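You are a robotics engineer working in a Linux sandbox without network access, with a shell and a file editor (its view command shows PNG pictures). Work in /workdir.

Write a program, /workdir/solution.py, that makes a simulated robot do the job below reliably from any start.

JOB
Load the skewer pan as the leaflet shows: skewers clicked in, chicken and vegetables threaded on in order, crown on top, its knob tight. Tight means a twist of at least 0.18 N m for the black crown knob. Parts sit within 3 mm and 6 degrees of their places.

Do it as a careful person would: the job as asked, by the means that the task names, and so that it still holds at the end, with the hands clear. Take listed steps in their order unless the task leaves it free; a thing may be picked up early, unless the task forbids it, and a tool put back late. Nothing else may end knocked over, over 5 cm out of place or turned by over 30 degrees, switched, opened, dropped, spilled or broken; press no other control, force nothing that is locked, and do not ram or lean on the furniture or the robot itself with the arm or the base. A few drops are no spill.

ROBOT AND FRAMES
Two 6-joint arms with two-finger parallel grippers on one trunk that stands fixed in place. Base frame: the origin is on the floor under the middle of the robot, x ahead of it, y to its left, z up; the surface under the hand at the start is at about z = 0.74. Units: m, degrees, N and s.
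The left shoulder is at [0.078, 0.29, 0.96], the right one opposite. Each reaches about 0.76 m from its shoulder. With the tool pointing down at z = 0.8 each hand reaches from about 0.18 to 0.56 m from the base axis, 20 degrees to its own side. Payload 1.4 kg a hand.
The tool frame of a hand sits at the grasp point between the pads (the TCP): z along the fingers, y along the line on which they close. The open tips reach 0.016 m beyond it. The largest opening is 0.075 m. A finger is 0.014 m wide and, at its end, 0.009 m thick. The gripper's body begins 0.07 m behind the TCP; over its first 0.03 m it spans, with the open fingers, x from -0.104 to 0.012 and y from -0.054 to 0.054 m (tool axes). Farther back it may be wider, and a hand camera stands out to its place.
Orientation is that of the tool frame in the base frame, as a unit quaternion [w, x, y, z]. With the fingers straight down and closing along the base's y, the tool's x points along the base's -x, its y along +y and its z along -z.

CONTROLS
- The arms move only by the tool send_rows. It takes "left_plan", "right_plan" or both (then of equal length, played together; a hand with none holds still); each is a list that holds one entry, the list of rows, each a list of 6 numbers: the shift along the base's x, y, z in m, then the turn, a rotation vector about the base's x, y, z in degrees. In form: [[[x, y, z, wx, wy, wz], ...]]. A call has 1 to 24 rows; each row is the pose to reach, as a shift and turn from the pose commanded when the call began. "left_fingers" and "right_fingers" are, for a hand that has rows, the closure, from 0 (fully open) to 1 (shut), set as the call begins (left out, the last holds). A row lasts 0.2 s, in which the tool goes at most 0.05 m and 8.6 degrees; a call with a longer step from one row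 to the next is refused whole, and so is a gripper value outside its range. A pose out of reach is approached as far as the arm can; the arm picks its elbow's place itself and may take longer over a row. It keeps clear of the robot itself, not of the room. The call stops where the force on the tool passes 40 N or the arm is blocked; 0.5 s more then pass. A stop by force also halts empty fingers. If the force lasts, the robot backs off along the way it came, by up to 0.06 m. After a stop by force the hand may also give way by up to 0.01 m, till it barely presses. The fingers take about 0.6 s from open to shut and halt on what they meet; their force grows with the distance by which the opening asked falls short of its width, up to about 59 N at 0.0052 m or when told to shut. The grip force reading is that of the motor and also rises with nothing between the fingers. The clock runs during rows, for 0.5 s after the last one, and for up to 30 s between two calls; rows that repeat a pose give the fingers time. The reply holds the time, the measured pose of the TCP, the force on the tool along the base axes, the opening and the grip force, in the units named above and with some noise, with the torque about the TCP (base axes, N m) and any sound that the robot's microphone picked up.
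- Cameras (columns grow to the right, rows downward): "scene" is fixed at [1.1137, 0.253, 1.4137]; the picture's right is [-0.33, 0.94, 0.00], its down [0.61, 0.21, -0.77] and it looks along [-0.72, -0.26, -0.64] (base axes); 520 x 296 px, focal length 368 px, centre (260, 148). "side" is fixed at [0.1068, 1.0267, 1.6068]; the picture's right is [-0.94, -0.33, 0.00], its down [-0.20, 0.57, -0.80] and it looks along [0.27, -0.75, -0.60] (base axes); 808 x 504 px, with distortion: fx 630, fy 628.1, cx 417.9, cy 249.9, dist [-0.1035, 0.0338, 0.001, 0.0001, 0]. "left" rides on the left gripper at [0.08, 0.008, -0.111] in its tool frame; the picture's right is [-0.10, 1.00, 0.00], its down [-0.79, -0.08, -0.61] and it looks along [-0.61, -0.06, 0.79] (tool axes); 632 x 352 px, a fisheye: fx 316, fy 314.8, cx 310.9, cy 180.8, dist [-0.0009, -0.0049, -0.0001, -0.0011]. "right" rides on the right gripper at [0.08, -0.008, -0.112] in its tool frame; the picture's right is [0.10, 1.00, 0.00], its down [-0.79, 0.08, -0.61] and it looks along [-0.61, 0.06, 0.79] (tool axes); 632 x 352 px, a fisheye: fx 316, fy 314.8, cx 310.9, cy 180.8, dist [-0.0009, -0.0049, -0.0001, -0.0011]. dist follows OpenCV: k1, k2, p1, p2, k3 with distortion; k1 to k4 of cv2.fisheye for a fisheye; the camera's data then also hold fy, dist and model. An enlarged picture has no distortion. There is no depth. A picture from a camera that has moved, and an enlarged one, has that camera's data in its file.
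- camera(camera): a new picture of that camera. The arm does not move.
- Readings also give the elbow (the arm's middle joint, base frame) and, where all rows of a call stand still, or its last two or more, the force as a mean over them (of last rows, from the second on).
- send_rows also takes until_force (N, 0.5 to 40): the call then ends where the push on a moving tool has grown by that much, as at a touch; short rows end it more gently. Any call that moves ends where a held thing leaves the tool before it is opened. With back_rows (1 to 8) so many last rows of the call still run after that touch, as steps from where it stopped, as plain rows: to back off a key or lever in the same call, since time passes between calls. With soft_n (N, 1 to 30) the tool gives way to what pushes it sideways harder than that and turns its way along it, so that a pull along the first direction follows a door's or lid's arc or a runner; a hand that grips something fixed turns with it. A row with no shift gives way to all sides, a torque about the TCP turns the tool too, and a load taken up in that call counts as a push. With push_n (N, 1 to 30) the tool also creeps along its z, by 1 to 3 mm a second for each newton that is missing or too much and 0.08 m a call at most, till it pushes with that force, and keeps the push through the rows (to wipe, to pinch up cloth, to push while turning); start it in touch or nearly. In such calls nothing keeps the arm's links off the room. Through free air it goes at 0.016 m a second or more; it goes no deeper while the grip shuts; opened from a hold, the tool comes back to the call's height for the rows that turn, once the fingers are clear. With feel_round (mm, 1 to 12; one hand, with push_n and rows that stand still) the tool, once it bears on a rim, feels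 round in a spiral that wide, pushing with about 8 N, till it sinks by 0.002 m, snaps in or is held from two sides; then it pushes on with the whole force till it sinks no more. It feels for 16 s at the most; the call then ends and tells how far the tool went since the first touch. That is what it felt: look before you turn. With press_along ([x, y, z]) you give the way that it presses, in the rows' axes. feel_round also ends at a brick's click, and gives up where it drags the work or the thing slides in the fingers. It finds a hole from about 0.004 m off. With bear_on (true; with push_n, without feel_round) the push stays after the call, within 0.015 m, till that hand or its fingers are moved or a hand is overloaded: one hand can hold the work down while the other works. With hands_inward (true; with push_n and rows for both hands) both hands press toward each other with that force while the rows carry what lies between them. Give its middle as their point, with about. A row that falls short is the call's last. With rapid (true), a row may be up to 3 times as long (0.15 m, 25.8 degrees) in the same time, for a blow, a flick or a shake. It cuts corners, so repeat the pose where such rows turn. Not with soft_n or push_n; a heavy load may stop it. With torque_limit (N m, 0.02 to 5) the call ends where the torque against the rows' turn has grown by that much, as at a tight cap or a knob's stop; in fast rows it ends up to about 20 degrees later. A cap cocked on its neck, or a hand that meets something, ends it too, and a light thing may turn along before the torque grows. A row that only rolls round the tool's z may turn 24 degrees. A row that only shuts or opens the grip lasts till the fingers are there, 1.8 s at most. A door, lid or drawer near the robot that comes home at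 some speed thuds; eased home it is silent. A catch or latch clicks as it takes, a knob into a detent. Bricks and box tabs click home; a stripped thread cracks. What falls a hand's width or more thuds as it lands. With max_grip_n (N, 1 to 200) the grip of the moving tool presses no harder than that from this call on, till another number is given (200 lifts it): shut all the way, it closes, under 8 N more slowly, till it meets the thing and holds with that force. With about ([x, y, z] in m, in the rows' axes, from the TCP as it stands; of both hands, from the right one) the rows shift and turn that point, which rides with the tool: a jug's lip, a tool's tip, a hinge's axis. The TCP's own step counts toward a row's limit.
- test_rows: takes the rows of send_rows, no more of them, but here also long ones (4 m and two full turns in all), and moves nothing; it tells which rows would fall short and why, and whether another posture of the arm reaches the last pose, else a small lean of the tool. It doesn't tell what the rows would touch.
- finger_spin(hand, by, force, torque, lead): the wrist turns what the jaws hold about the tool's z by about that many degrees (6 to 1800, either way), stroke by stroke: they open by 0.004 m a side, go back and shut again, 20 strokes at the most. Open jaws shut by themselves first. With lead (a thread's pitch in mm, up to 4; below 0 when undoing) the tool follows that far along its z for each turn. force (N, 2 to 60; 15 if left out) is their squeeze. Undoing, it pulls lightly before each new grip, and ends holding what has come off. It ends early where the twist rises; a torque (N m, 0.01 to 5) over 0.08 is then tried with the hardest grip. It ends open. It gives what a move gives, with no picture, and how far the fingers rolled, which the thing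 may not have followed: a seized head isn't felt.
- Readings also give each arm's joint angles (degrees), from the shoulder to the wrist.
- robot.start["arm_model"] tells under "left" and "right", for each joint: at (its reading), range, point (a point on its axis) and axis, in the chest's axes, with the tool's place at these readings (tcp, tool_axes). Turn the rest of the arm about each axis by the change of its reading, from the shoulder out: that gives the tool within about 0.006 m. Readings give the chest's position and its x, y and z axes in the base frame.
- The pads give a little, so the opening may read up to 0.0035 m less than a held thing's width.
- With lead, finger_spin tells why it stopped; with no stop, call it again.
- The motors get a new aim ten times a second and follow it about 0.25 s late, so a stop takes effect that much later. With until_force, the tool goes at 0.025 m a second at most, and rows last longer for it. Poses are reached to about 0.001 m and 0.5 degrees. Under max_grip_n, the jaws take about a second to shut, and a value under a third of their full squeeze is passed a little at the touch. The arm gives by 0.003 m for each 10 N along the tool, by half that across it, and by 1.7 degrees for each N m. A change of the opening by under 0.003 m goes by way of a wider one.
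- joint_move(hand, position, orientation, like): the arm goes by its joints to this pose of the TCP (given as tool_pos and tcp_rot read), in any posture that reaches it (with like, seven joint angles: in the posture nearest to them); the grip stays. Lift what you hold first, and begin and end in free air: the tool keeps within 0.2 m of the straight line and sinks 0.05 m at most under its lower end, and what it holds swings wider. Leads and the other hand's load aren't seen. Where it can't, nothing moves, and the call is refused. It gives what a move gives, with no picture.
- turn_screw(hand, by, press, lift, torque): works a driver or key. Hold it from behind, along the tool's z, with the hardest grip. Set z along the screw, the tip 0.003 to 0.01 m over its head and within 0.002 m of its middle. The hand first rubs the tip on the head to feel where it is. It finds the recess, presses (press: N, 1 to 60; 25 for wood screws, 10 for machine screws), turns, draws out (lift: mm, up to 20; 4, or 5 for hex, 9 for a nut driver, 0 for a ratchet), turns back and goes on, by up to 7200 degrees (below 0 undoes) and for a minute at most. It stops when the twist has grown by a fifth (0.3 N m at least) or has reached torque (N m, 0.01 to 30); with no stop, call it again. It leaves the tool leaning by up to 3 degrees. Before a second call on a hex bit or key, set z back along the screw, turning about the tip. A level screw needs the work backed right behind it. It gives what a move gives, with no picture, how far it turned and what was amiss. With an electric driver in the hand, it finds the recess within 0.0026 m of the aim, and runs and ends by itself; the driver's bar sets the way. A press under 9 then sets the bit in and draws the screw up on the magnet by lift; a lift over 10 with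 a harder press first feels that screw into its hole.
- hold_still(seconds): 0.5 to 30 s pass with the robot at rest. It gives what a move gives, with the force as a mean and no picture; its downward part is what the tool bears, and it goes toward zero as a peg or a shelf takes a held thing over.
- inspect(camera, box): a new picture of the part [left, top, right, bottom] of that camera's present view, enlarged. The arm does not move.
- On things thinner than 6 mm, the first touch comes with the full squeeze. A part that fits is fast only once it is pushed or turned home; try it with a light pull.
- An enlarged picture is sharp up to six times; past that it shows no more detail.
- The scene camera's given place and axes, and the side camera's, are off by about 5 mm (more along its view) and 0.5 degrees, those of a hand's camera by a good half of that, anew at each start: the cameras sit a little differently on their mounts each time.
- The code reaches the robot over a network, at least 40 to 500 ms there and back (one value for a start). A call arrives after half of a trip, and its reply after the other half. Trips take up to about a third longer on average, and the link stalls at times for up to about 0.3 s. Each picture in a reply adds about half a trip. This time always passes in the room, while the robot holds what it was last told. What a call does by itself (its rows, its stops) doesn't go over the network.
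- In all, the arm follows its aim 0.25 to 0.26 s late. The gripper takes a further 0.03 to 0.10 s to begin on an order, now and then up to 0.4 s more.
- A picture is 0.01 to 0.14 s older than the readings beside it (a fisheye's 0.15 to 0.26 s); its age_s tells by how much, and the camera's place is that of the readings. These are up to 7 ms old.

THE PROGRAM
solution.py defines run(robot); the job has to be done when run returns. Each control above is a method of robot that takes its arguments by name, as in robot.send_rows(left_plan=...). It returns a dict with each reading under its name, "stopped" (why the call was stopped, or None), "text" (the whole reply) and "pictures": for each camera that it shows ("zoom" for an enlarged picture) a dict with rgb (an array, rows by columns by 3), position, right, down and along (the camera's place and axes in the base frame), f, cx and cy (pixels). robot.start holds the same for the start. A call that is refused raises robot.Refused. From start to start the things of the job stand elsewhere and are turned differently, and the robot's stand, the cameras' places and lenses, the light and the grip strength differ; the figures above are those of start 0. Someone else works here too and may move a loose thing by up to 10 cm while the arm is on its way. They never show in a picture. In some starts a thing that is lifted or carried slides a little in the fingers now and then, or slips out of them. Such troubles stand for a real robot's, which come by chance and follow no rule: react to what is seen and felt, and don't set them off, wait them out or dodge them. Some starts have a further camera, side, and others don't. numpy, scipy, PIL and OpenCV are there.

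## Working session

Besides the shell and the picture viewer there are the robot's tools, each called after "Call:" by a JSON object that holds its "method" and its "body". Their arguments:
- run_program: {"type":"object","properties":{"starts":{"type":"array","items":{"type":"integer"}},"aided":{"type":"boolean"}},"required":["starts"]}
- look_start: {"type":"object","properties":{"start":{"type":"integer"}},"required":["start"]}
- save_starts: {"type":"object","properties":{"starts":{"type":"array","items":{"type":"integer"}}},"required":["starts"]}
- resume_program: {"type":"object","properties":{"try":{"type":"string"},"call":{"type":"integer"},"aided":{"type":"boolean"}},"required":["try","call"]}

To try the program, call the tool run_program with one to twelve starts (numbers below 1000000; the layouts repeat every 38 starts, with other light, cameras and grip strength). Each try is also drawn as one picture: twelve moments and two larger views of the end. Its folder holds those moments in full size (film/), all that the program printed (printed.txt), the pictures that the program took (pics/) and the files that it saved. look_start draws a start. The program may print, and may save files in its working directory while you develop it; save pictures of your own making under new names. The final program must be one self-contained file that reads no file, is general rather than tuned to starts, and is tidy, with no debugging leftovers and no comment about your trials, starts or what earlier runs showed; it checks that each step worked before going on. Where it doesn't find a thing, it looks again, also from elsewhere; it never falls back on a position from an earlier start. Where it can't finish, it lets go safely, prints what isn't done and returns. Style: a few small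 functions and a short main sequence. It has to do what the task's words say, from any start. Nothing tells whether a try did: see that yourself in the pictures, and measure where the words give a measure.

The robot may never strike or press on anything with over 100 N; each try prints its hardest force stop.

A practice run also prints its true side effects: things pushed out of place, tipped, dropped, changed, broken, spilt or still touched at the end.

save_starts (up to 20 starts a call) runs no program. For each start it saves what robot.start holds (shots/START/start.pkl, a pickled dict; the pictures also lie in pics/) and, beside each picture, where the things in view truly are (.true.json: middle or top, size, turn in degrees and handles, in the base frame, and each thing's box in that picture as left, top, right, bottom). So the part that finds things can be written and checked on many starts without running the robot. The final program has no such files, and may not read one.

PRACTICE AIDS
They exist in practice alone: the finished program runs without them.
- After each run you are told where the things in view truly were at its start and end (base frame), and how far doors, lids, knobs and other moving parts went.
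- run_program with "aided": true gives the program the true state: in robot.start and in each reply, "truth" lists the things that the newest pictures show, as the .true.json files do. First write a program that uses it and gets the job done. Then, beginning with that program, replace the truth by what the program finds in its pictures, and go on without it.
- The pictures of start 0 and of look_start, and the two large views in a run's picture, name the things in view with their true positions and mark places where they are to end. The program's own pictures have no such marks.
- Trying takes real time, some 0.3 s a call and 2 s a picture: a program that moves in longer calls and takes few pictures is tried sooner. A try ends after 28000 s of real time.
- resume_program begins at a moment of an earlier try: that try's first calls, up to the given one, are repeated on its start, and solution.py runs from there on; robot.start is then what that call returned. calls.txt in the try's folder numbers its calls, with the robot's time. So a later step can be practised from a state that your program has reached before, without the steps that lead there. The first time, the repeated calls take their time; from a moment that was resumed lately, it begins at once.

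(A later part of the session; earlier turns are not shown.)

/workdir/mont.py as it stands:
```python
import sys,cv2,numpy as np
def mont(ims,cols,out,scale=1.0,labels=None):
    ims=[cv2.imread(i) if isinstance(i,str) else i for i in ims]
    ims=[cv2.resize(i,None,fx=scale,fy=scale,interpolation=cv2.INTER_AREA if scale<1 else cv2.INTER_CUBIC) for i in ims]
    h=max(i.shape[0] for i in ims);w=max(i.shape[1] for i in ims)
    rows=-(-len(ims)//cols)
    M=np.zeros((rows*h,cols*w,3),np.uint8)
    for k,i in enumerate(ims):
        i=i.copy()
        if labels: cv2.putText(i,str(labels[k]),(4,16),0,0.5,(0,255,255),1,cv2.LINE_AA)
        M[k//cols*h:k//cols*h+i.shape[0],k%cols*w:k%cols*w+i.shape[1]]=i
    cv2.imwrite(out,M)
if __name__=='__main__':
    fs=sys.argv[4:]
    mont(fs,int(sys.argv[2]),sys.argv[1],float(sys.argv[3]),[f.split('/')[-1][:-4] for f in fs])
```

Call:
{"method": "run_program", "body": {"starts": [1,30,34], "aided": true}}

```text
start 1: the program crashed; ended at 4 s after 2 calls; force stops 0; side effects: none; picture: runs/010_start1/film.png
truly, at the start (base frame, m): skewer pan middle [0.513, -0.083, 0.821], turned -90.0 degrees; squash round middle [0.298, 0.103, 0.756], turned -36.0 degrees; chicken chunk middle [0.256, 0.283, 0.751], turned -109.0 degrees; courgette round middle [0.297, 0.361, 0.758], turned 87.0 degrees; carrot round middle [0.515, 0.31, 0.761], turned 136.0 degrees; courgette round middle [0.608, 0.214, 0.751], turned -122.0 degrees; chicken chunk middle [0.608, 0.322, 0.751], turned -69.0 degrees; courgette round middle [0.545, 0.138, 0.759], turned -133.0 degrees; squash round middle [0.473, 0.121, 0.761], turned -3.0 degrees; carrot round middle [0.458, 0.379, 0.761], turned 141.0 degrees; chicken chunk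 middle [0.301, 0.47, 0.751], turned 12.0 degrees; carrot round middle [0.394, 0.085, 0.751], turned 80.0 degrees; squash round middle [0.434, 0.464, 0.751], turned 57.0 degrees; three-armed crown middle [0.325, -0.221, 0.749], turned 170.0 degrees; steel skewer middle [0.316, 0.021, 0.823], turned -90.0 degrees; steel skewer middle [0.317, -0.024, 0.823], turned -90.0 degrees
truly, at the end (base frame, m): skewer pan middle [0.513, -0.083, 0.821], turned -90.0 degrees; squash round middle [0.298, 0.103, 0.756], turned -36.0 degrees; chicken chunk middle [0.256, 0.283, 0.751], turned -109.0 degrees; courgette round middle [0.297, 0.361, 0.758], turned 87.0 degrees; carrot round middle [0.515, 0.31, 0.761], turned 136.0 degrees; courgette round middle [0.608, 0.214, 0.751], turned -122.0 degrees; chicken chunk middle [0.608, 0.322, 0.751], turned -69.0 degrees; courgette round middle [0.545, 0.138, 0.759], turned -133.0 degrees; squash round middle [0.473, 0.121, 0.761], turned -3.0 degrees; carrot round middle [0.458, 0.379, 0.761], turned 141.0 degrees; chicken chunk middle [0.301, 0.47, 0.751], turned 12.0 degrees; carrot round middle [0.394, 0.085, 0.751], turned 80.0 degrees; squash round middle [0.434, 0.464, 0.751], turned 57.0 degrees; three-armed crown middle [0.325, -0.221, 0.749], turned 170.0 degrees; steel skewer middle [0.316, 0.021, 0.823], turned -90.0 degrees; steel skewer middle [0.317, -0.024, 0.823], turned -90.0 degrees
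Traceback (most recent call last):
  File "solution.py", line 190, in run
    shot(X);n+=1
    ~~~~^^^
  File "solution.py", line 177, in shot
    r=robot.camera(camera=X.side);X.note(r)
                                  ~~~~~~^^^
  File "solution.py", line 61, in note
    self.q = np.array(reply[self.side + "_joint angles"])[JOINTS]
                      ~~~~~^^^^^^^^^^^^^^^^^^^^^^^^^^^^^
KeyError: 'right_joint angles'

start 30: the program crashed; ended at 3 s after 2 calls; force stops 0; side effects: none; picture: runs/010_start30/film.png
truly, at the start (base frame, m): skewer pan middle [0.463, -0.133, 0.821], turned -90.0 degrees; squash round middle [0.273, 0.12, 0.761], turned -8.0 degrees; chicken chunk middle [0.378, 0.325, 0.761], turned -157.0 degrees; courgette round middle [0.263, 0.003, 0.751], turned -82.0 degrees; carrot round middle [0.459, 0.245, 0.761], turned -95.0 degrees; courgette round middle [0.381, 0.152, 0.761], turned 106.0 degrees; chicken chunk middle [0.387, 0.035, 0.751], turned 93.0 degrees; courgette round middle [0.545, 0.176, 0.751], turned -60.0 degrees; squash round middle [0.549, 0.099, 0.751], turned -74.0 degrees; carrot round middle [0.614, 0.248, 0.751], turned -154.0 degrees; chicken chunk middle [0.232, 0.19, 0.751], turned -69.0 degrees; carrot round middle [0.59, 0.355, 0.751], turned -145.0 degrees; squash round middle [0.469, 0.184, 0.761], turned 13.0 degrees; three-armed crown middle [0.264, -0.274, 0.749], turned 162.0 degrees; steel skewer middle [0.269, -0.069, 0.823], turned -84.0 degrees; steel skewer middle [0.273, -0.114, 0.823], turned -84.0 degrees
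truly, at the end (base frame, m): skewer pan middle [0.463, -0.133, 0.821], turned -90.0 degrees; squash round middle [0.273, 0.12, 0.761], turned -8.0 degrees; chicken chunk middle [0.378, 0.325, 0.761], turned -157.0 degrees; courgette round middle [0.263, 0.003, 0.751], turned -82.0 degrees; carrot round middle [0.459, 0.245, 0.761], turned -95.0 degrees; courgette round middle [0.381, 0.152, 0.761], turned 106.0 degrees; chicken chunk middle [0.387, 0.035, 0.751], turned 93.0 degrees; courgette round middle [0.545, 0.176, 0.751], turned -60.0 degrees; squash round middle [0.549, 0.099, 0.751], turned -74.0 degrees; carrot round middle [0.614, 0.248, 0.751], turned -154.0 degrees; chicken chunk middle [0.232, 0.19, 0.751], turned -69.0 degrees; carrot round middle [0.59, 0.355, 0.751], turned -145.0 degrees; squash round middle [0.469, 0.184, 0.761], turned 13.0 degrees; three-armed crown middle [0.264, -0.274, 0.749], turned 162.0 degrees; steel skewer middle [0.269, -0.069, 0.823], turned -84.0 degrees; steel skewer middle [0.273, -0.114, 0.823], turned -84.0 degrees
Traceback (most recent call last):
  File "solution.py", line 190, in run
    shot(X);n+=1
    ~~~~^^^
  File "solution.py", line 177, in shot
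    r=robot.camera(camera=X.side);X.note(r)
                                  ~~~~~~^^^
  File "solution.py", line 61, in note
    self.q = np.array(reply[self.side + "_joint angles"])[JOINTS]
                      ~~~~~^^^^^^^^^^^^^^^^^^^^^^^^^^^^^
KeyError: 'right_joint angles'

start 34: the program crashed; ended at 3 s after 2 calls; force stops 0; side effects: none; picture: runs/010_start34/film.png
truly, at the start (base frame, m): skewer pan middle [0.463, -0.033, 0.821], turned -90.0 degrees; squash round middle [0.279, 0.446, 0.761], turned 3.0 degrees; chicken chunk middle [0.248, 0.118, 0.751], turned -166.0 degrees; courgette round middle [0.498, 0.391, 0.758], turned -113.0 degrees; carrot round middle [0.226, 0.275, 0.751], turned -53.0 degrees; courgette round middle [0.361, 0.217, 0.761], turned -75.0 degrees; chicken chunk middle [0.579, 0.482, 0.751], turned -176.0 degrees; courgette round middle [0.545, 0.259, 0.751], turned -175.0 degrees; squash round middle [0.576, 0.169, 0.751], turned -116.0 degrees; carrot round middle [0.307, 0.319, 0.761], turned -73.0 degrees; chicken chunk middle [0.404, 0.513, 0.751], turned 46.0 degrees; carrot round middle [0.404, 0.136, 0.751], turned 75.0 degrees; squash round middle [0.442, 0.261, 0.761], turned 103.0 degrees; three-armed crown middle [0.297, -0.205, 0.749], turned -87.0 degrees; steel skewer middle [0.294, 0.031, 0.823], turned -102.0 degrees; steel skewer middle [0.284, -0.013, 0.823], turned -102.0 degrees
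truly, at the end (base frame, m): skewer pan middle [0.463, -0.033, 0.821], turned -90.0 degrees; squash round middle [0.279, 0.446, 0.761], turned 3.0 degrees; chicken chunk middle [0.248, 0.118, 0.751], turned -166.0 degrees; courgette round middle [0.498, 0.391, 0.758], turned -113.0 degrees; carrot round middle [0.226, 0.275, 0.751], turned -53.0 degrees; courgette round middle [0.361, 0.217, 0.761], turned -75.0 degrees; chicken chunk middle [0.579, 0.482, 0.751], turned -176.0 degrees; courgette round middle [0.545, 0.259, 0.751], turned -175.0 degrees; squash round middle [0.576, 0.169, 0.751], turned -116.0 degrees; carrot round middle [0.307, 0.319, 0.761], turned -73.0 degrees; chicken chunk middle [0.404, 0.513, 0.751], turned 46.0 degrees; carrot round middle [0.404, 0.136, 0.751], turned 75.0 degrees; squash round middle [0.442, 0.261, 0.761], turned 103.0 degrees; three-armed crown middle [0.297, -0.205, 0.749], turned -87.0 degrees; steel skewer middle [0.294, 0.031, 0.823], turned -102.0 degrees; steel skewer middle [0.284, -0.013, 0.823], turned -102.0 degrees
Traceback (most recent call last):
  File "solution.py", line 190, in run
    shot(X);n+=1
    ~~~~^^^
  File "solution.py", line 177, in shot
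    r=robot.camera(camera=X.side);X.note(r)
                                  ~~~~~~^^^
  File "solution.py", line 61, in note
    self.q = np.array(reply[self.side + "_joint angles"])[JOINTS]
                      ~~~~~^^^^^^^^^^^^^^^^^^^^^^^^^^^^^
KeyError: 'right_joint angles'
```

```bash
cd /workdir; ls -la --time-style=full-iso runs/010*/cal.pkl; ls -la --time-style=full-iso solution.py
```

```text
-rw-r--r-- 1 agent agent 8706 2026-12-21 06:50:54.257635673 +0000 solution.pyls: cannot access 'runs/010*/cal.pkl': No such file or directory
```

```bash
cd /workdir && ls -la && cat src/arm.py
```

```text
total 68
drwxr-xr-x  7 agent agent 4096 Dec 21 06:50 .
drwxr-xr-x 22 root  root  4096 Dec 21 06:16 ..
-rw-r--r--  1 agent agent 1236 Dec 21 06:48 dev.py
-rw-r--r--  1 agent agent 2236 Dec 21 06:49 g1.py
-rw-r--r--  1 agent agent 2474 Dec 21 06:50 g2.py
-rw-r--r--  1 agent agent 3971 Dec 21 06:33 kin0.py
-rw-r--r--  1 agent agent 2609 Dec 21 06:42 lib0.py
-rw-r--r--  1 agent agent  772 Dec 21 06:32 mont.py
drwxr-xr-x  2 agent agent 4096 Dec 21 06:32 pics
drwxr-xr-x 15 agent agent 4096 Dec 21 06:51 runs
drwxr-xr-x 40 agent agent 4096 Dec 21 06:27 shots
-rw-r--r--  1 agent agent 8706 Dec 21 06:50 solution.py
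drwxr-xr-x  2 agent agent 4096 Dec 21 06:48 src
drwxr-xr-x  3 agent agent 4096 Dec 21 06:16 start0
import cv2
import numpy as np
from scipy import ndimage
from scipy.optimize import least_squares
from scipy.spatial.transform import Rotation

UP = np.array([0.0, 0.0, 1.0])
JOINTS = [0, 1, 3, 4, 5, 6]


class Trouble(Exception):
    """A step did not work."""


def turn(vector):
    """Rotation matrix of a rotation vector in radians."""
    return cv2.Rodrigues(np.asarray(vector, float))[0]


def turn_of(matrix):
    """Rotation vector in radians of a rotation matrix."""
    return Rotation.from_matrix(matrix).as_rotvec()


def spin(degrees):
    """Rotation about the vertical."""
    return turn(UP * np.radians(degrees))


def unit(vector):
    return vector / np.linalg.norm(vector, axis=-1, keepdims=True)


def bearing(vector):
    return np.degrees(np.arctan2(vector[1], vector[0]))


def attitude(heading, lean):
    """Tool axes with the fingers down, leaning towards the heading; the camera is behind them."""
    return spin(heading) @ turn([0, np.radians(180 - lean), 0])


class Arm:
    def __init__(self, robot, side):
        self.robot, self.side = robot, side
        model = robot.start["arm_model"][side]
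        chest = np.array(robot.start["chest position"])
        self.axes = unit(np.array(model["axis"])[JOINTS])
        self.points = np.array(model["point"])[JOINTS] + chest
        self.home = np.array(model["at"])[JOINTS]
        self.limits = np.array(model["range"])[JOINTS].T
        self.home_tcp = np.array(model["tcp"]) + chest
        self.home_axes = Rotation.from_matrix(np.array(model["tool_axes"]).T).as_matrix()
        self.base = self.points[0] * [1, 1, 0]
        self.lag = np.array([[-0.55, -2.0, -0.8, -1.1, -1.2, -0.9], [0.55, 0.8, 1.1, 1.1, 1.2, 1.0]])
        self.note(robot.start)
        self.aim = self.q.copy()

    def note(self, reply):
        self.reply = reply
        self.q = np.array(reply[self.side + "_joint angles"])[JOINTS]
        self.read_pos = np.array(reply[self.side + "_tool_pos"])
        self.read_rot = Rotation.from_quat(np.roll(reply[self.side + "_tcp_rot"], -1)).as_matrix()
        self.gap = reply[self.side + "_finger_gap"]
        self.force = np.array(reply[self.side + "_wrist_force"])

    def forward(self, q):
        """Tool position, tool axes and Jacobian at joint angles q."""
        rot, shift, axes, points = np.eye(3), np.zeros(3), [], []
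        for axis, point, angle in zip(self.axes, self.points, np.radians(q - self.home)):
            axes.append(rot @ axis)
            points.append(rot @ point + shift)
            step = turn(axis * angle)
            shift, rot = shift + rot @ (point - step @ point), rot @ step
        pos = rot @ self.home_tcp + shift
        return pos, rot @ self.home_axes, np.hstack([np.cross(axes, pos - points), axes]).T

    def solve(self, pos, rot, q=None, margin=2.0):
        """Joint angles for a pose, or None if it is out of reach."""
        q = self.q.copy() if q is None else q.copy()
        for _ in range(40):
            at, axes, jacobian = self.forward(q)
            error = np.r_[pos - at, turn_of(rot @ axes.T)]
            if np.abs(error).max() < 2e-5:
                return q
            step = np.degrees(np.linalg.solve(jacobian.T @ jacobian + 1e-6 * np.eye(6), jacobian.T @ error))
            q = np.clip(q + step * min(1, 20 / np.abs(step).max()), self.limits[0] + margin, self.limits[1] - margin)
        return None

    def play(self, aims, fingers=None, **options):
        """Send joint aims as rows."""
        for first in range(0, len(aims), 24):
            pos, rot, _ = self.forward(self.aim)
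            poses = [self.forward(q) for q in aims[first:first + 24]]
            rows = [np.r_[p - pos, np.degrees(turn_of(r @ rot.T))].tolist() for p, r, _ in poses]
            options[self.side + "_plan"] = [rows]
            if fingers is not None:
                options[self.side + "_fingers"] = float(fingers)
            self.note(self.robot.send_rows(**options))
            self.aim = aims[first:first + 24][-1]
            if self.reply["stopped"]:
                print("STOP", self.reply["stopped"])
                return False
        return True

    def paced(self, aims, pace):
        out, last = [], self.aim
        for aim in aims:
            (p0, r0, _), (p1, r1, _) = self.forward(last), self.forward(aim)
            n = int(max(np.linalg.norm(p1 - p0) / 0.045, np.degrees(np.linalg.norm(turn_of(r1 @ r0.T))) / 7.5)) + 1
            out += [last + (aim - last) * (k + 1) / n for k in range(n)]
            last = aim
        return out

    def track(self, path, hold=1, learn=True, **options):
        """Follow joint angles, each joint's aim leading it by what its friction takes."""
        aims, at, aim = [], self.q.copy(), self.aim.copy()
        way = np.zeros(6)
        for q in path:
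            moves = np.abs(q - at) > 0.06
            way = np.where(moves, np.sign(q - at), way)
            aim = np.where(moves, q + np.where(way > 0, self.lag[1], self.lag[0]), aim)
            at = np.where(moves, q, at)
            aims.append(aim)
        before = self.q
        free = self.play(self.paced(aims, 1) + [aim] * hold, **options)
        if free and learn:
            miss = (self.aim - self.q) - np.where(way > 0, self.lag[1], self.lag[0])
            far = np.abs(self.q - before).max() > 5
            self.lag += miss * np.array([way < 0, way > 0]) if not far else miss * (way != 0)
        return free

    def pose(self):
        return self.forward(self.q)[:2]

    def go(self, pos, rot=None, step=0.035, **options):
        p0, r0 = self.pose()
        rot = r0 if rot is None else rot
        swing = turn_of(rot @ r0.T)
        n = int(max(np.linalg.norm(pos - p0) / step, np.degrees(np.linalg.norm(swing)) / 6.5)) + 1
        path, q = [], self.q
        for k in np.arange(1, n + 1) / n:
            q = self.solve(p0 + (pos - p0) * k, turn(swing * k) @ r0, q)
            if q is None:
                raise Trouble("out of reach %s" % np.round(pos, 3))
            path.append(q)
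        return self.track(path, **options)
```

```bash
cd /workdir && cat src/vis.py && cat src/dbg.py && cat dev.py && tail -n 80 solution.py && ls runs
```

```text
class View:
    """A picture with the pose of its camera; axes holds right, down and along as columns."""

    def __init__(self, picture, pos=None, axes=None):
        self.rgb = np.asarray(picture["rgb"])
        self.pos = np.array(picture["position"]) if pos is None else pos
        given = np.column_stack([picture[key] for key in ("right", "down", "along")])
        self.axes = Rotation.from_matrix(given).as_matrix() if axes is None else axes
        self.f = np.array([picture["f"], picture.get("fy", picture["f"])])
        self.centre = np.array([picture["cx"], picture["cy"]]) - 0.5
        self.fisheye = picture["dist"] if picture.get("model") == "fisheye" else None
        self.size = np.array(self.rgb.shape[1::-1])
        self.slopes = {}

    def pixels(self, points):
        local = (points - self.pos) @ self.axes
        if self.fisheye is None:
            return local[..., :2] / np.maximum(local[..., 2:], 1e-3) * self.f + self.centre
        off = np.linalg.norm(local[..., :2], axis=-1, keepdims=True) + 1e-9
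        angle = np.arctan2(off, local[..., 2:])
        angle = angle * np.polyval([*self.fisheye[::-1], 1], angle ** 2)
        return local[..., :2] / off * angle * self.f + self.centre

    def rays(self, pixels):
        flat = (np.asarray(pixels, float) - self.centre) / self.f
        depth = np.ones_like(flat[..., :1])
        if self.fisheye is not None:
            off = np.linalg.norm(flat, axis=-1, keepdims=True) + 1e-9
            depth = off / np.tan(off / np.polyval([*self.fisheye[::-1], 1], off ** 2))
        return unit(np.concatenate([flat, depth], -1)) @ self.axes.T

    def at_height(self, pixels, height):
        rays = self.rays(pixels)
        return self.pos + rays * (height - self.pos[2]) / np.minimum(rays[..., 2:], -1e-3)

    def inside(self, pixels, border=2):
        return ((pixels > border) & (pixels < self.size - 1 - border)).all(-1)

    def slope(self, blur):
        """Colour gradients along columns and rows, in grey levels across a blurred step."""
        if blur not in self.slopes:
            soft = cv2.GaussianBlur(self.rgb.astype(np.float32), (0, 0), blur)
            self.slopes[blur] = [cv2.Sobel(soft, -1, dx, 1 - dx) * (0.3 * np.hypot(blur, 1)) for dx in (1, 0)]
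        return self.slopes[blur]

    def edge_strength(self, pixels, normals, blur):
        """How strongly the colour changes across each normal, and not along the edge."""
        gx, gy = (sample(image, pixels) for image in self.slope(blur))
        nx, ny = normals[..., :1], normals[..., 1:]
        across, along = (np.sqrt(np.mean(g * g, -1)) for g in (gx * nx + gy * ny, gy * nx - gx * ny))
        return np.maximum(across - along, 0)

    def outline(self, points, tangents):
        pixels = self.pixels(points)
        way = self.pixels(points + 1e-4 * tangents) - pixels
        return pixels, unit(way[..., ::-1] * [1, -1] + 1e-12)


def sample(image, pixels):
    flat = pixels.reshape(-1, 2).astype(np.float32)
    padded = np.resize(flat, (-(-len(flat) // 1024), 1024, 2))
    values = cv2.remap(image, padded, None, cv2.INTER_LINEAR)
    return values.reshape(-1, *image.shape[2:])[:len(flat)].reshape(*pixels.shape[:-1], *image.shape[2:])


def ring(centre, radius, count, first=0.0, last=360.0):
    """Edge samples (point and tangent) of a level arc."""
    angle = np.radians(first + (last - first) * (np.arange(count) + 0.5) / count)
    out = np.column_stack([np.cos(angle), np.sin(angle), 0 * angle])
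    return np.stack([centre + radius * out, np.cross(UP, out)], 1)


def line(first, last, count):
    first, last = np.array(first, float), np.array(last, float)
    share = (np.arange(count)[:, None] + 0.5) / count
    return np.stack([first + share * (last - first), 0 * share + unit(last - first)], 1)


def flanks(eye, axis, profile, count):
    """Edge samples of both sides of an upright cone or rod; profile is two pairs of radius and height."""
    side = unit(np.cross(UP, axis - eye))
    return np.vstack([line(*[axis + way * r * side + z * UP for r, z in profile], count) for way in (-1, 1)])


def find_edges(view, points, tangents, reach, blur):
    """For each sample: its normal, the nearby edge's pixel and a weight."""
    pixels, normals = view.outline(points, tangents)
    offsets = np.linspace(-reach, reach, 25)
    strength = view.edge_strength(pixels[:, None] + offsets[:, None] * normals[:, None], normals[:, None], blur)
    middle = strength[:, 1:-1]
    peaks = np.where((middle >= strength[:, :-2]) & (middle > strength[:, 2:]), middle, 0)
    best = np.argmax(np.sqrt(peaks) * np.exp(-(offsets[1:-1] / reach) ** 2), 1)
    a, b, c = (strength[np.arange(len(best)), best + k] for k in range(3))
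    offset = offsets[best + 1] + reach / 24 * np.clip((a - c) / np.minimum(a - 2 * b + c, -1e-6), -1, 1)
    height = peaks[np.arange(len(best)), best] * view.inside(pixels)
    return normals, pixels + offset[:, None] * normals, height ** 2 / (height ** 2 + 36)

np.set_printoptions(suppress=True,linewidth=200,precision=2,floatmode='fixed')
def show(A,tag='',p=None,R=None):
    r=A.reply;h=A.side;a,b=A.pose()
    print(tag,'t',r['clock'],*(['err',(a-p)*1000] if p is not None else ['p',a*1000]),*([np.degrees(turn_of(b@R.T))] if R is not None else []),'fk-read',(a-A.read_pos)*1000,'F',r[h+'_wrist_force'],'gap',A.gap)
def things(r,name): return [t for t in r['truth'] if name in t['name']]
def pan_truth(r):
    pan=things(r,'pan')[0];y=np.radians(pan['yaw']);return np.array([*(np.array(pan['centre'][:2])-0.0335*np.array([np.cos(y),np.sin(y)])),0.74]),pan['yaw']
def proj(c,P):
    d=np.asarray(P)-c['position'];x,y,z=d@c['right'],d@c['down'],d@c['along']
    if c.get('model')=='fisheye':
        r=np.hypot(x,y)+1e-12;s=np.arctan2(r,z)/r;u,v=x*s,y*s
    else: u,v=x/z,y/z
    return np.stack([c['f']*u+c['cx'],c.get('fy',c['f'])*v+c['cy']],-1)
def zoomat(robot,cam,pic,P,half):
    u,v=proj(pic,P);h,w=pic['rgb'].shape[:2]
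    u=np.clip(u,half,w-half);v=np.clip(v,half*.6,h-half*.6)
    return robot.inspect(camera=cam,box=[int(u-half),int(v-half*.6),int(u+half),int(v+half*.6)])
import pickle,json,glob,sys,os
exec(open('/workdir/src/arm.py').read()+open('/workdir/src/vis.py').read())
from mont import mont
np.set_printoptions(suppress=True,linewidth=200,precision=2,floatmode='fixed')
def truth(i):
    T={}
    for f in glob.glob(f'/workdir/shots/{i}/pics/*.true.json'):
        for t in json.load(open(f))['things']: T[(t['name'],tuple(t['centre']))]=t
    return list(T.values())
def start(i): return pickle.load(open(f'/workdir/shots/{i}/start.pkl','rb'))
def pan_truth(T):
    pan=[t for t in T if t['name']=='skewer pan'][0]
    y=np.radians(pan['yaw']);return np.r_[np.array(pan['centre'][:2])-0.0335*np.array([np.cos(y),np.sin(y)]),0.74],pan['yaw']
def load(f):
    f=f.replace('.png','').replace('.json','')
    d=json.load(open(f+'.json'));d={k:np.array(v) if isinstance(v,list) else v for k,v in d.items()}
    d['rgb']=cv2.imread(f+'.png')[:,:,::-1].copy();return d
def draw(view,pts,scale=2,im=None,col=(0,255,0)):
    if im is None: im=cv2.resize(view.rgb[:,:,::-1],None,fx=scale,fy=scale,interpolation=cv2.INTER_CUBIC)
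    px=view.pixels(pts) if pts.shape[-1]==3 else pts
    for u,v in np.clip((px+.5)*scale-.5,-99,9999): cv2.circle(im,(int(u*16),int(v*16)),14,col,-1,cv2.LINE_AA,4)
    return im
        aims, at, aim = [], self.q.copy(), self.aim.copy()
        way = np.zeros(6)
        for q in path:
            moves = np.abs(q - at) > 0.06
            way = np.where(moves, np.sign(q - at), way)
            aim = np.where(moves, q + np.where(way > 0, self.lag[1], self.lag[0]), aim)
            at = np.where(moves, q, at)
            aims.append(aim)
        before = self.q
        free = self.play(self.paced(aims, 1) + [aim] * hold, **options)
        if free and learn:
            miss = (self.aim - self.q) - np.where(way > 0, self.lag[1], self.lag[0])
            far = np.abs(self.q - before).max() > 5
            self.lag += miss * np.array([way < 0, way > 0]) if not far else miss * (way != 0)
        return free

    def pose(self):
        return self.forward(self.q)[:2]

    def go(self, pos, rot=None, step=0.035, **options):
        p0, r0 = self.pose()
        rot = r0 if rot is None else rot
        swing = turn_of(rot @ r0.T)
        n = int(max(np.linalg.norm(pos - p0) / step, np.degrees(np.linalg.norm(swing)) / 6.5)) + 1
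        path, q = [], self.q
        for k in np.arange(1, n + 1) / n:
            q = self.solve(p0 + (pos - p0) * k, turn(swing * k) @ r0, q)
            if q is None:
                raise Trouble("out of reach %s" % np.round(pos, 3))
            path.append(q)
        return self.track(path, **options)

np.set_printoptions(suppress=True,linewidth=200,precision=2,floatmode='fixed')
def show(A,tag='',p=None,R=None):
    r=A.reply;h=A.side;a,b=A.pose()
    print(tag,'t',r['clock'],*(['err',(a-p)*1000] if p is not None else ['p',a*1000]),*([np.degrees(turn_of(b@R.T))] if R is not None else []),'fk-read',(a-A.read_pos)*1000,'F',r[h+'_wrist_force'],'gap',A.gap)
def things(r,name): return [t for t in r['truth'] if name in t['name']]
def pan_truth(r):
    pan=things(r,'pan')[0];y=np.radians(pan['yaw']);return np.array([*(np.array(pan['centre'][:2])-0.0335*np.array([np.cos(y),np.sin(y)])),0.74]),pan['yaw']
def proj(c,P):
    d=np.asarray(P)-c['position'];x,y,z=d@c['right'],d@c['down'],d@c['along']
    if c.get('model')=='fisheye':
        r=np.hypot(x,y)+1e-12;s=np.arctan2(r,z)/r;u,v=x*s,y*s
    else: u,v=x/z,y/z
    return np.stack([c['f']*u+c['cx'],c.get('fy',c['f'])*v+c['cy']],-1)
def zoomat(robot,cam,pic,P,half):
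    u,v=proj(pic,P);h,w=pic['rgb'].shape[:2]
    u=np.clip(u,half,w-half);v=np.clip(v,half*.6,h-half*.6)
    return robot.inspect(camera=cam,box=[int(u-half),int(v-half*.6),int(u+half),int(v+half*.6)])
import pickle
def run(robot):
    A=Arm(robot,'right');L=Arm(robot,'left');s=robot.start
    c,yaw=pan_truth(s);rng=np.random.default_rng(1);log=[];moves=[]
    for X in (A,L):
        def wrap(X=X,f=X.track):
            def g(path,**k):
                q0,a0,l0=X.q.copy(),X.aim.copy(),X.lag.copy();r=f(path,**k);moves.append((X.side,q0,a0,l0,path,X.aim.copy(),X.q.copy()));return r
            X.track=g
        wrap()
    def shot(X):
        r=robot.camera(camera=X.side);X.note(r)
        log.append((X.side,X.q.copy(),X.read_pos,X.read_rot,r['pictures'][X.side],X.aim.copy()))
    for X,N in ((A,26),(L,10)):
      n=0
      for _ in range(3000):
        lean=rng.uniform(0,40);head=bearing(c-X.base)+rng.uniform(-70,70);dist=rng.uniform(0.24,0.4)
        R=attitude(head,lean)
        p=c+[0,0,.04]-R@(np.array([0.08,0,-0.111])+dist*unit(np.array([-0.61+rng.uniform(.1,.3),rng.uniform(-.3,.3),0.9])))
        if p[2]<0.935 or p[2]>1.08 or X.solve(p,R,margin=6) is None or np.linalg.norm((p-X.base)[:2])<0.2: continue
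        if abs(p[1])<0.03 or (p[1]>0)!=(X is L): 
            if X is A or p[1]<-0.03: continue
        try: X.go(p,R,hold=2)
        except Trouble: continue
        shot(X);n+=1
        if n%9==0:
            for d in (1,-.7,-.7,-.7,.7,.7):
                X.track([X.q+d*np.array([.6,.6,-.6,1,1,1])],hold=2);shot(X)
        if n>=N: break
      if X is A: A.go(np.array([0.3,-0.4,1.0]),attitude(-20,10))
    pickle.dump((c,yaw,log,moves,s['arm_model'],s['chest position']),open('cal.pkl','wb'))
003_start0
004_start0
005_start15
005_start16
005_start26
005_start32
006_start0
007_start0
008_start0
009_start11
010_start1
010_start30
010_start34
```

```bash
cd /workdir && sed -i 's/r=robot.camera(camera=X.side);X.note(r)/r=robot.camera(camera=X.side)/' solution.py && grep -n "robot.camera" solution.py && cat g2.py g1.py
```

```text
177:        r=robot.camera(camera=X.side)
from dev import *
d='runs/009_start11/pics/'
def gfit(views,model,g0,names,x0,prior=200,reaches=(8,6,4,3,3,2,2),fix={},rp=0):
    X=np.r_[x0,g0]
    def pts(X,v):
        R=turn(X[3:6]);t=X[:3];M=model(X[6:],(v.pos-t)@R)@R.T;return M[:,0]+t,M[:,1]
    pr=np.full(len(g0),prior*1.0)
    for k in fix: pr[names.index(k)]=1e6
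    for reach in reaches:
        E=[find_edges(v,*pts(X,v),reach,1.0) for v in views]
        f=lambda X:np.concatenate([np.sqrt(w)*np.sum((v.pixels(pts(X,v)[0])-e)*n,1) for v,(n,e,w) in zip(views,E)]+[np.clip((X[6:]-g0)*pr,-1e9,1e9),(X[3:5]-x0[3:5])*rp])
        X=least_squares(f,X,loss='soft_l1',f_scale=reach/8,x_scale=1e-3).x
    print(X[:3]*1000,np.degrees(X[3:6]),dict(zip(names,(X[6:]*1000).round(2).tolist())))
    return [draw(v,pts(X,v)[0],1 if v.size[0]>600 else 2) for v in views]
def pnp(v,P,uv,x0,rp=0):
    return least_squares(lambda x:np.r_[(v.pixels(P@turn(x[3:]).T+x[:3])-uv).ravel(),(x[3:5]-x0[3:5])*rp],x0).x
if __name__=='__main__':
  v=View(load(d+'016_zoom'));so=lambda R,z:np.array([[R*np.cos(a),R*np.sin(a),z] for a in np.radians([0,120,240])])
  x0=pnp(v,np.vstack([so(.062,.004),[0,0,.018]]),np.array([[341,450],[524,158],[111,194],[323,311]]),np.r_[.29,-.37,.74,0,0,0])
  def crown(g,eye):
    R,ze,ro,ri,zh,rh,rb,wa,za=g;M=[ring(UP*zh,rh,40),ring(UP*zh,rb,20)]
    for s in so(R,ze):
        u=unit(s*[1,1,0]);n=np.cross(UP,u);M+=[ring(s,ro,30,bearing(u)-130,bearing(u)+130),ring(s,ri,16)]+[line(u*.026+k*wa*n+UP*za,u*.052+k*wa*n+UP*za,8) for k in (-1,1)]
    return np.vstack(M)
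  ims=gfit([v],crown,np.array([.062,.004,.009,.004,.018,.012,.0033,.006,.004]),'R ze ro ri zh rh rb wa za'.split(),x0,fix=['R','zh'])
  vs=[View(load(d+n+'_zoom')) for n in ('019','020')]
  P=np.array([[0,k*.045,.032] for k in (-1,0,1)]);x0=pnp(vs[0],P,np.array([[184,114],[271,123],[358,133]]),np.r_[.248,-.122,.74,0,0,0],1e4)
  def block(g,eye):
    p,zc,rc,rs,zs,zt,rt,a,b,zb=g;M=[]
    for k in (-1,0,1):
        o=np.array([0,k*p,0]);M+=[ring(o+UP*zc,rc,24),flanks(eye,o,[(rs,zc+.015),(rs,zs)],20),flanks(eye,o,[(rs,zs),(rt,zt)],6),line(o+UP*zt+[0,-.0002,0],o+UP*zt+[0,.0002,0],2)]
    M+=[line([k*a,-b,zb],[k*a,b,zb],20) for k in (-1,1)]+[line([-a,k*b,zb],[a,k*b,zb],10) for k in (-1,1)]+[line([a,-b,0],[a,b,0],20)]
    return np.vstack(M)
  ims+=gfit(vs,block,np.array([.045,.032,.011,.003,.145,.157,.0005,.02,.065,.03]),'p zc rc rs zs zt rt a b zb'.split(),x0,fix=['p'],rp=1e3,reaches=(10,8,6,4,3,2,2))
  mont(ims,3,'pics/m2.png')
from dev import *
# bundle-fit pan geometry: hand-picked points first, then edges
d='runs/009_start11/pics/'
v=View(load(d+'007_zoom'));c,yaw=pan_truth(truth(11))
so=lambda R,z:np.array([[R*np.cos(a),R*np.sin(a),z] for a in np.radians([-30,90,210])])
P=np.vstack([so(0.062,0.03),[[0,0,0.136],[0,0,0.163],[0,0,0.004]]]);uv=np.array([[244,225],[296,407],[450,301],[319,455],[316,509],[332,296]])
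f=lambda x:(v.pixels(P@(turn(x[3:])@spin(yaw)).T+c+x[:3])-uv).ravel()
x0=least_squares(f,np.zeros(6)).x;print(f(x0),x0[:3]*1000,np.degrees(x0[3:]))
names='Rs zs ro rc rimi rimz zsh rp rst ztop rtop floor'.split()
g0=np.array([.062,.030,.01,.0047,.096,.021,.136,.006,.003,.163,.002,.004])
def model(g,eye):
    Rs,zs,ro,rc,rimi,rimz,zsh,rp,rst,ztop,rtop,fl=g;O=np.zeros(3)
    M=[ring(UP*rimz,.1,80),ring(UP*rimz,rimi,80),ring(UP*zsh,rp,24),ring(UP*ztop,rtop,12),ring(UP*fl,rimi,40,bearing(eye)+130,bearing(eye)+230),flanks(eye,O,[(rp,.03),(rp,zsh)],20),flanks(eye,O,[(rst,zsh+.008),(rst,ztop-.003)],8)]
    for s in so(Rs,zs): M+=[ring(s,ro,30),ring(s,rc,16)]
    return np.vstack(M)
hv=[View(load(d+n+'_zoom')) for n in ('007','008','009')];sv=[View(load(d+n+'_zoom')) for n in ('022','023','024','025')]
uv2=[(0,[720-0,0])]
P2=np.array([[0,0,.163],so(.062,.03)[0],so(.062,.03)[2]]);uv2=np.array([[262,98],[200,244],[432,269]])
f=lambda x:np.r_[(sv[0].pixels(P2@(spin(yaw)).T+c+x)-uv2).ravel(),x*300]
x1=least_squares(f,np.zeros(3)).x;print(f(x1),x1*1000)
X=np.r_[x0,x1,0,0,0,g0]
def pts(X,v):
    x=X[:6] if v in hv else X[6:12];R=turn(x[3:])@spin(yaw);t=c+x[:3]
    M=model(X[12:],(v.pos-t)@R)@R.T;return M[:,0]+t,M[:,1]
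for reach in (6,4,3,3,2,2):
    E=[find_edges(v,*pts(X,v),reach*(2 if v in hv[1:] else 1),1.0) for v in hv+sv]
    def f(X): return np.concatenate([np.sqrt(w)*np.sum((v.pixels(pts(X,v)[0])-e)*n,1) for v,(n,e,w) in zip(hv+sv,E)]+[(X[12:]-g0)*200,X[9:11]*500,[X[21]*1e5-.163e5]])
    X=least_squares(f,X,loss='cauchy',f_scale=reach/5,x_scale=1e-3).x
print(X[:3]*1000,np.degrees(X[3:6]),X[6:9]*1000,np.degrees(X[9:12]));print(dict(zip(names,(X[12:]*1000).round(2).tolist())))
mont([draw(hv[1],pts(X,hv[1])[0],1),draw(sv[1],np.vstack([pts(X,sv[1])[0],(ring(0*UP,.1,80)[:,0]@turn(X[9:12]).T+c+X[6:9])]),2)],2,'pics/m.png')
```

Call:
{"method": "run_program", "body": {"starts": [1], "aided": true}}

```text
start 1: the program ran to its end; ended at 154 s after 109 calls; force stops 0; side effects: none; picture: runs/011_start1/film.png
truly, at the start (base frame, m): skewer pan middle [0.513, -0.083, 0.821], turned -90.0 degrees; squash round middle [0.298, 0.103, 0.756], turned -36.0 degrees; chicken chunk middle [0.256, 0.283, 0.751], turned -109.0 degrees; courgette round middle [0.297, 0.361, 0.758], turned 87.0 degrees; carrot round middle [0.515, 0.31, 0.761], turned 136.0 degrees; courgette round middle [0.608, 0.214, 0.751], turned -122.0 degrees; chicken chunk middle [0.608, 0.322, 0.751], turned -69.0 degrees; courgette round middle [0.545, 0.138, 0.759], turned -133.0 degrees; squash round middle [0.473, 0.121, 0.761], turned -3.0 degrees; carrot round middle [0.458, 0.379, 0.761], turned 141.0 degrees; chicken chunk middle [0.301, 0.47, 0.751], turned 12.0 degrees; carrot round middle [0.394, 0.085, 0.751], turned 80.0 degrees; squash round middle [0.434, 0.464, 0.751], turned 57.0 degrees; three-armed crown middle [0.325, -0.221, 0.749], turned 170.0 degrees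; steel skewer middle [0.316, 0.021, 0.823], turned -90.0 degrees; steel skewer middle [0.317, -0.024, 0.823], turned -90.0 degrees
truly, at the end (base frame, m): skewer pan middle [0.578, -0.115, 0.821], turned -90.0 degrees; squash round middle [0.298, 0.103, 0.756], turned -36.0 degrees; chicken chunk middle [0.256, 0.283, 0.751], turned -109.0 degrees; courgette round middle [0.297, 0.361, 0.758], turned 87.0 degrees; carrot round middle [0.515, 0.31, 0.761], turned 136.0 degrees; courgette round middle [0.608, 0.214, 0.751], turned -122.0 degrees; chicken chunk middle [0.608, 0.322, 0.751], turned -69.0 degrees; courgette round middle [0.545, 0.138, 0.759], turned -133.0 degrees; squash round middle [0.473, 0.121, 0.761], turned -3.0 degrees; carrot round middle [0.458, 0.379, 0.761], turned 141.0 degrees; chicken chunk middle [0.301, 0.47, 0.751], turned 12.0 degrees; carrot round middle [0.394, 0.085, 0.751], turned 80.0 degrees; squash round middle [0.434, 0.464, 0.751], turned 57.0 degrees; three-armed crown middle [0.325, -0.221, 0.749], turned 170.0 degrees; steel skewer middle [0.316, 0.021, 0.823], turned -90.0 degrees; steel skewer middle [0.317, -0.024, 0.823], turned -90.0 degrees
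```

View /workdir/runs/011_start1/film.png

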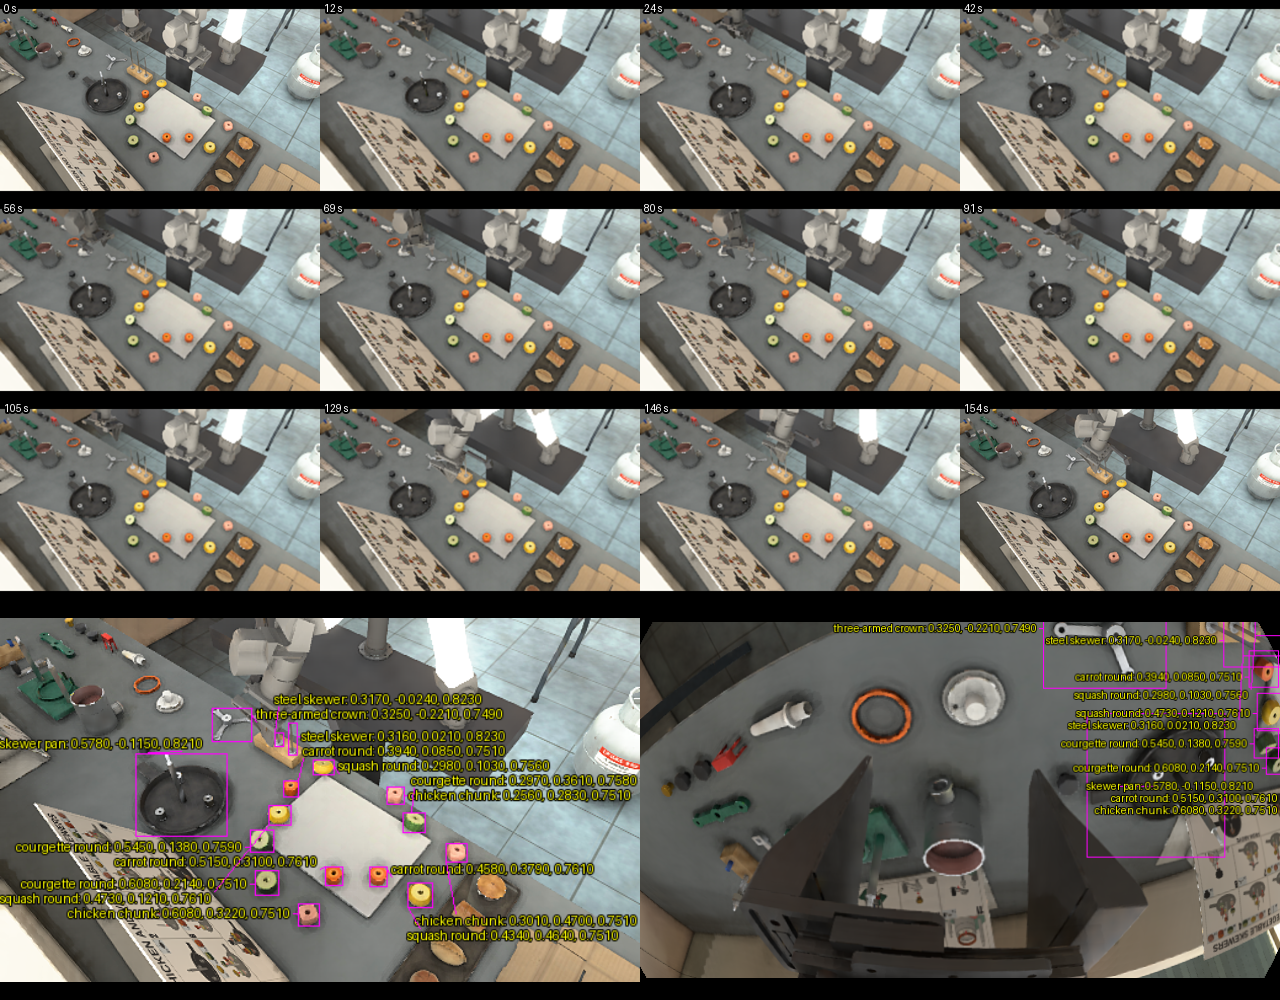

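```bash
cd /workdir && ls runs/011_start1 runs/011_start1/pics | head -30; python mont.py pics/m.png 6 0.42 $(ls runs/011_start1/pics/*right.png | head -42)
```

```text
runs/011_start1:
cal.pkl
calls.txt
film
film.png
pics
printed.txt
solution.py

runs/011_start1/pics:
000_left.json
000_left.png
000_right.json
000_right.png
000_scene.json
000_scene.png
000_side.json
000_side.png
002_right.json
002_right.png
005_right.json
005_right.png
007_right.json
007_right.png
010_right.json
010_right.png
012_right.json
012_right.png
015_right.json
015_right.png
```

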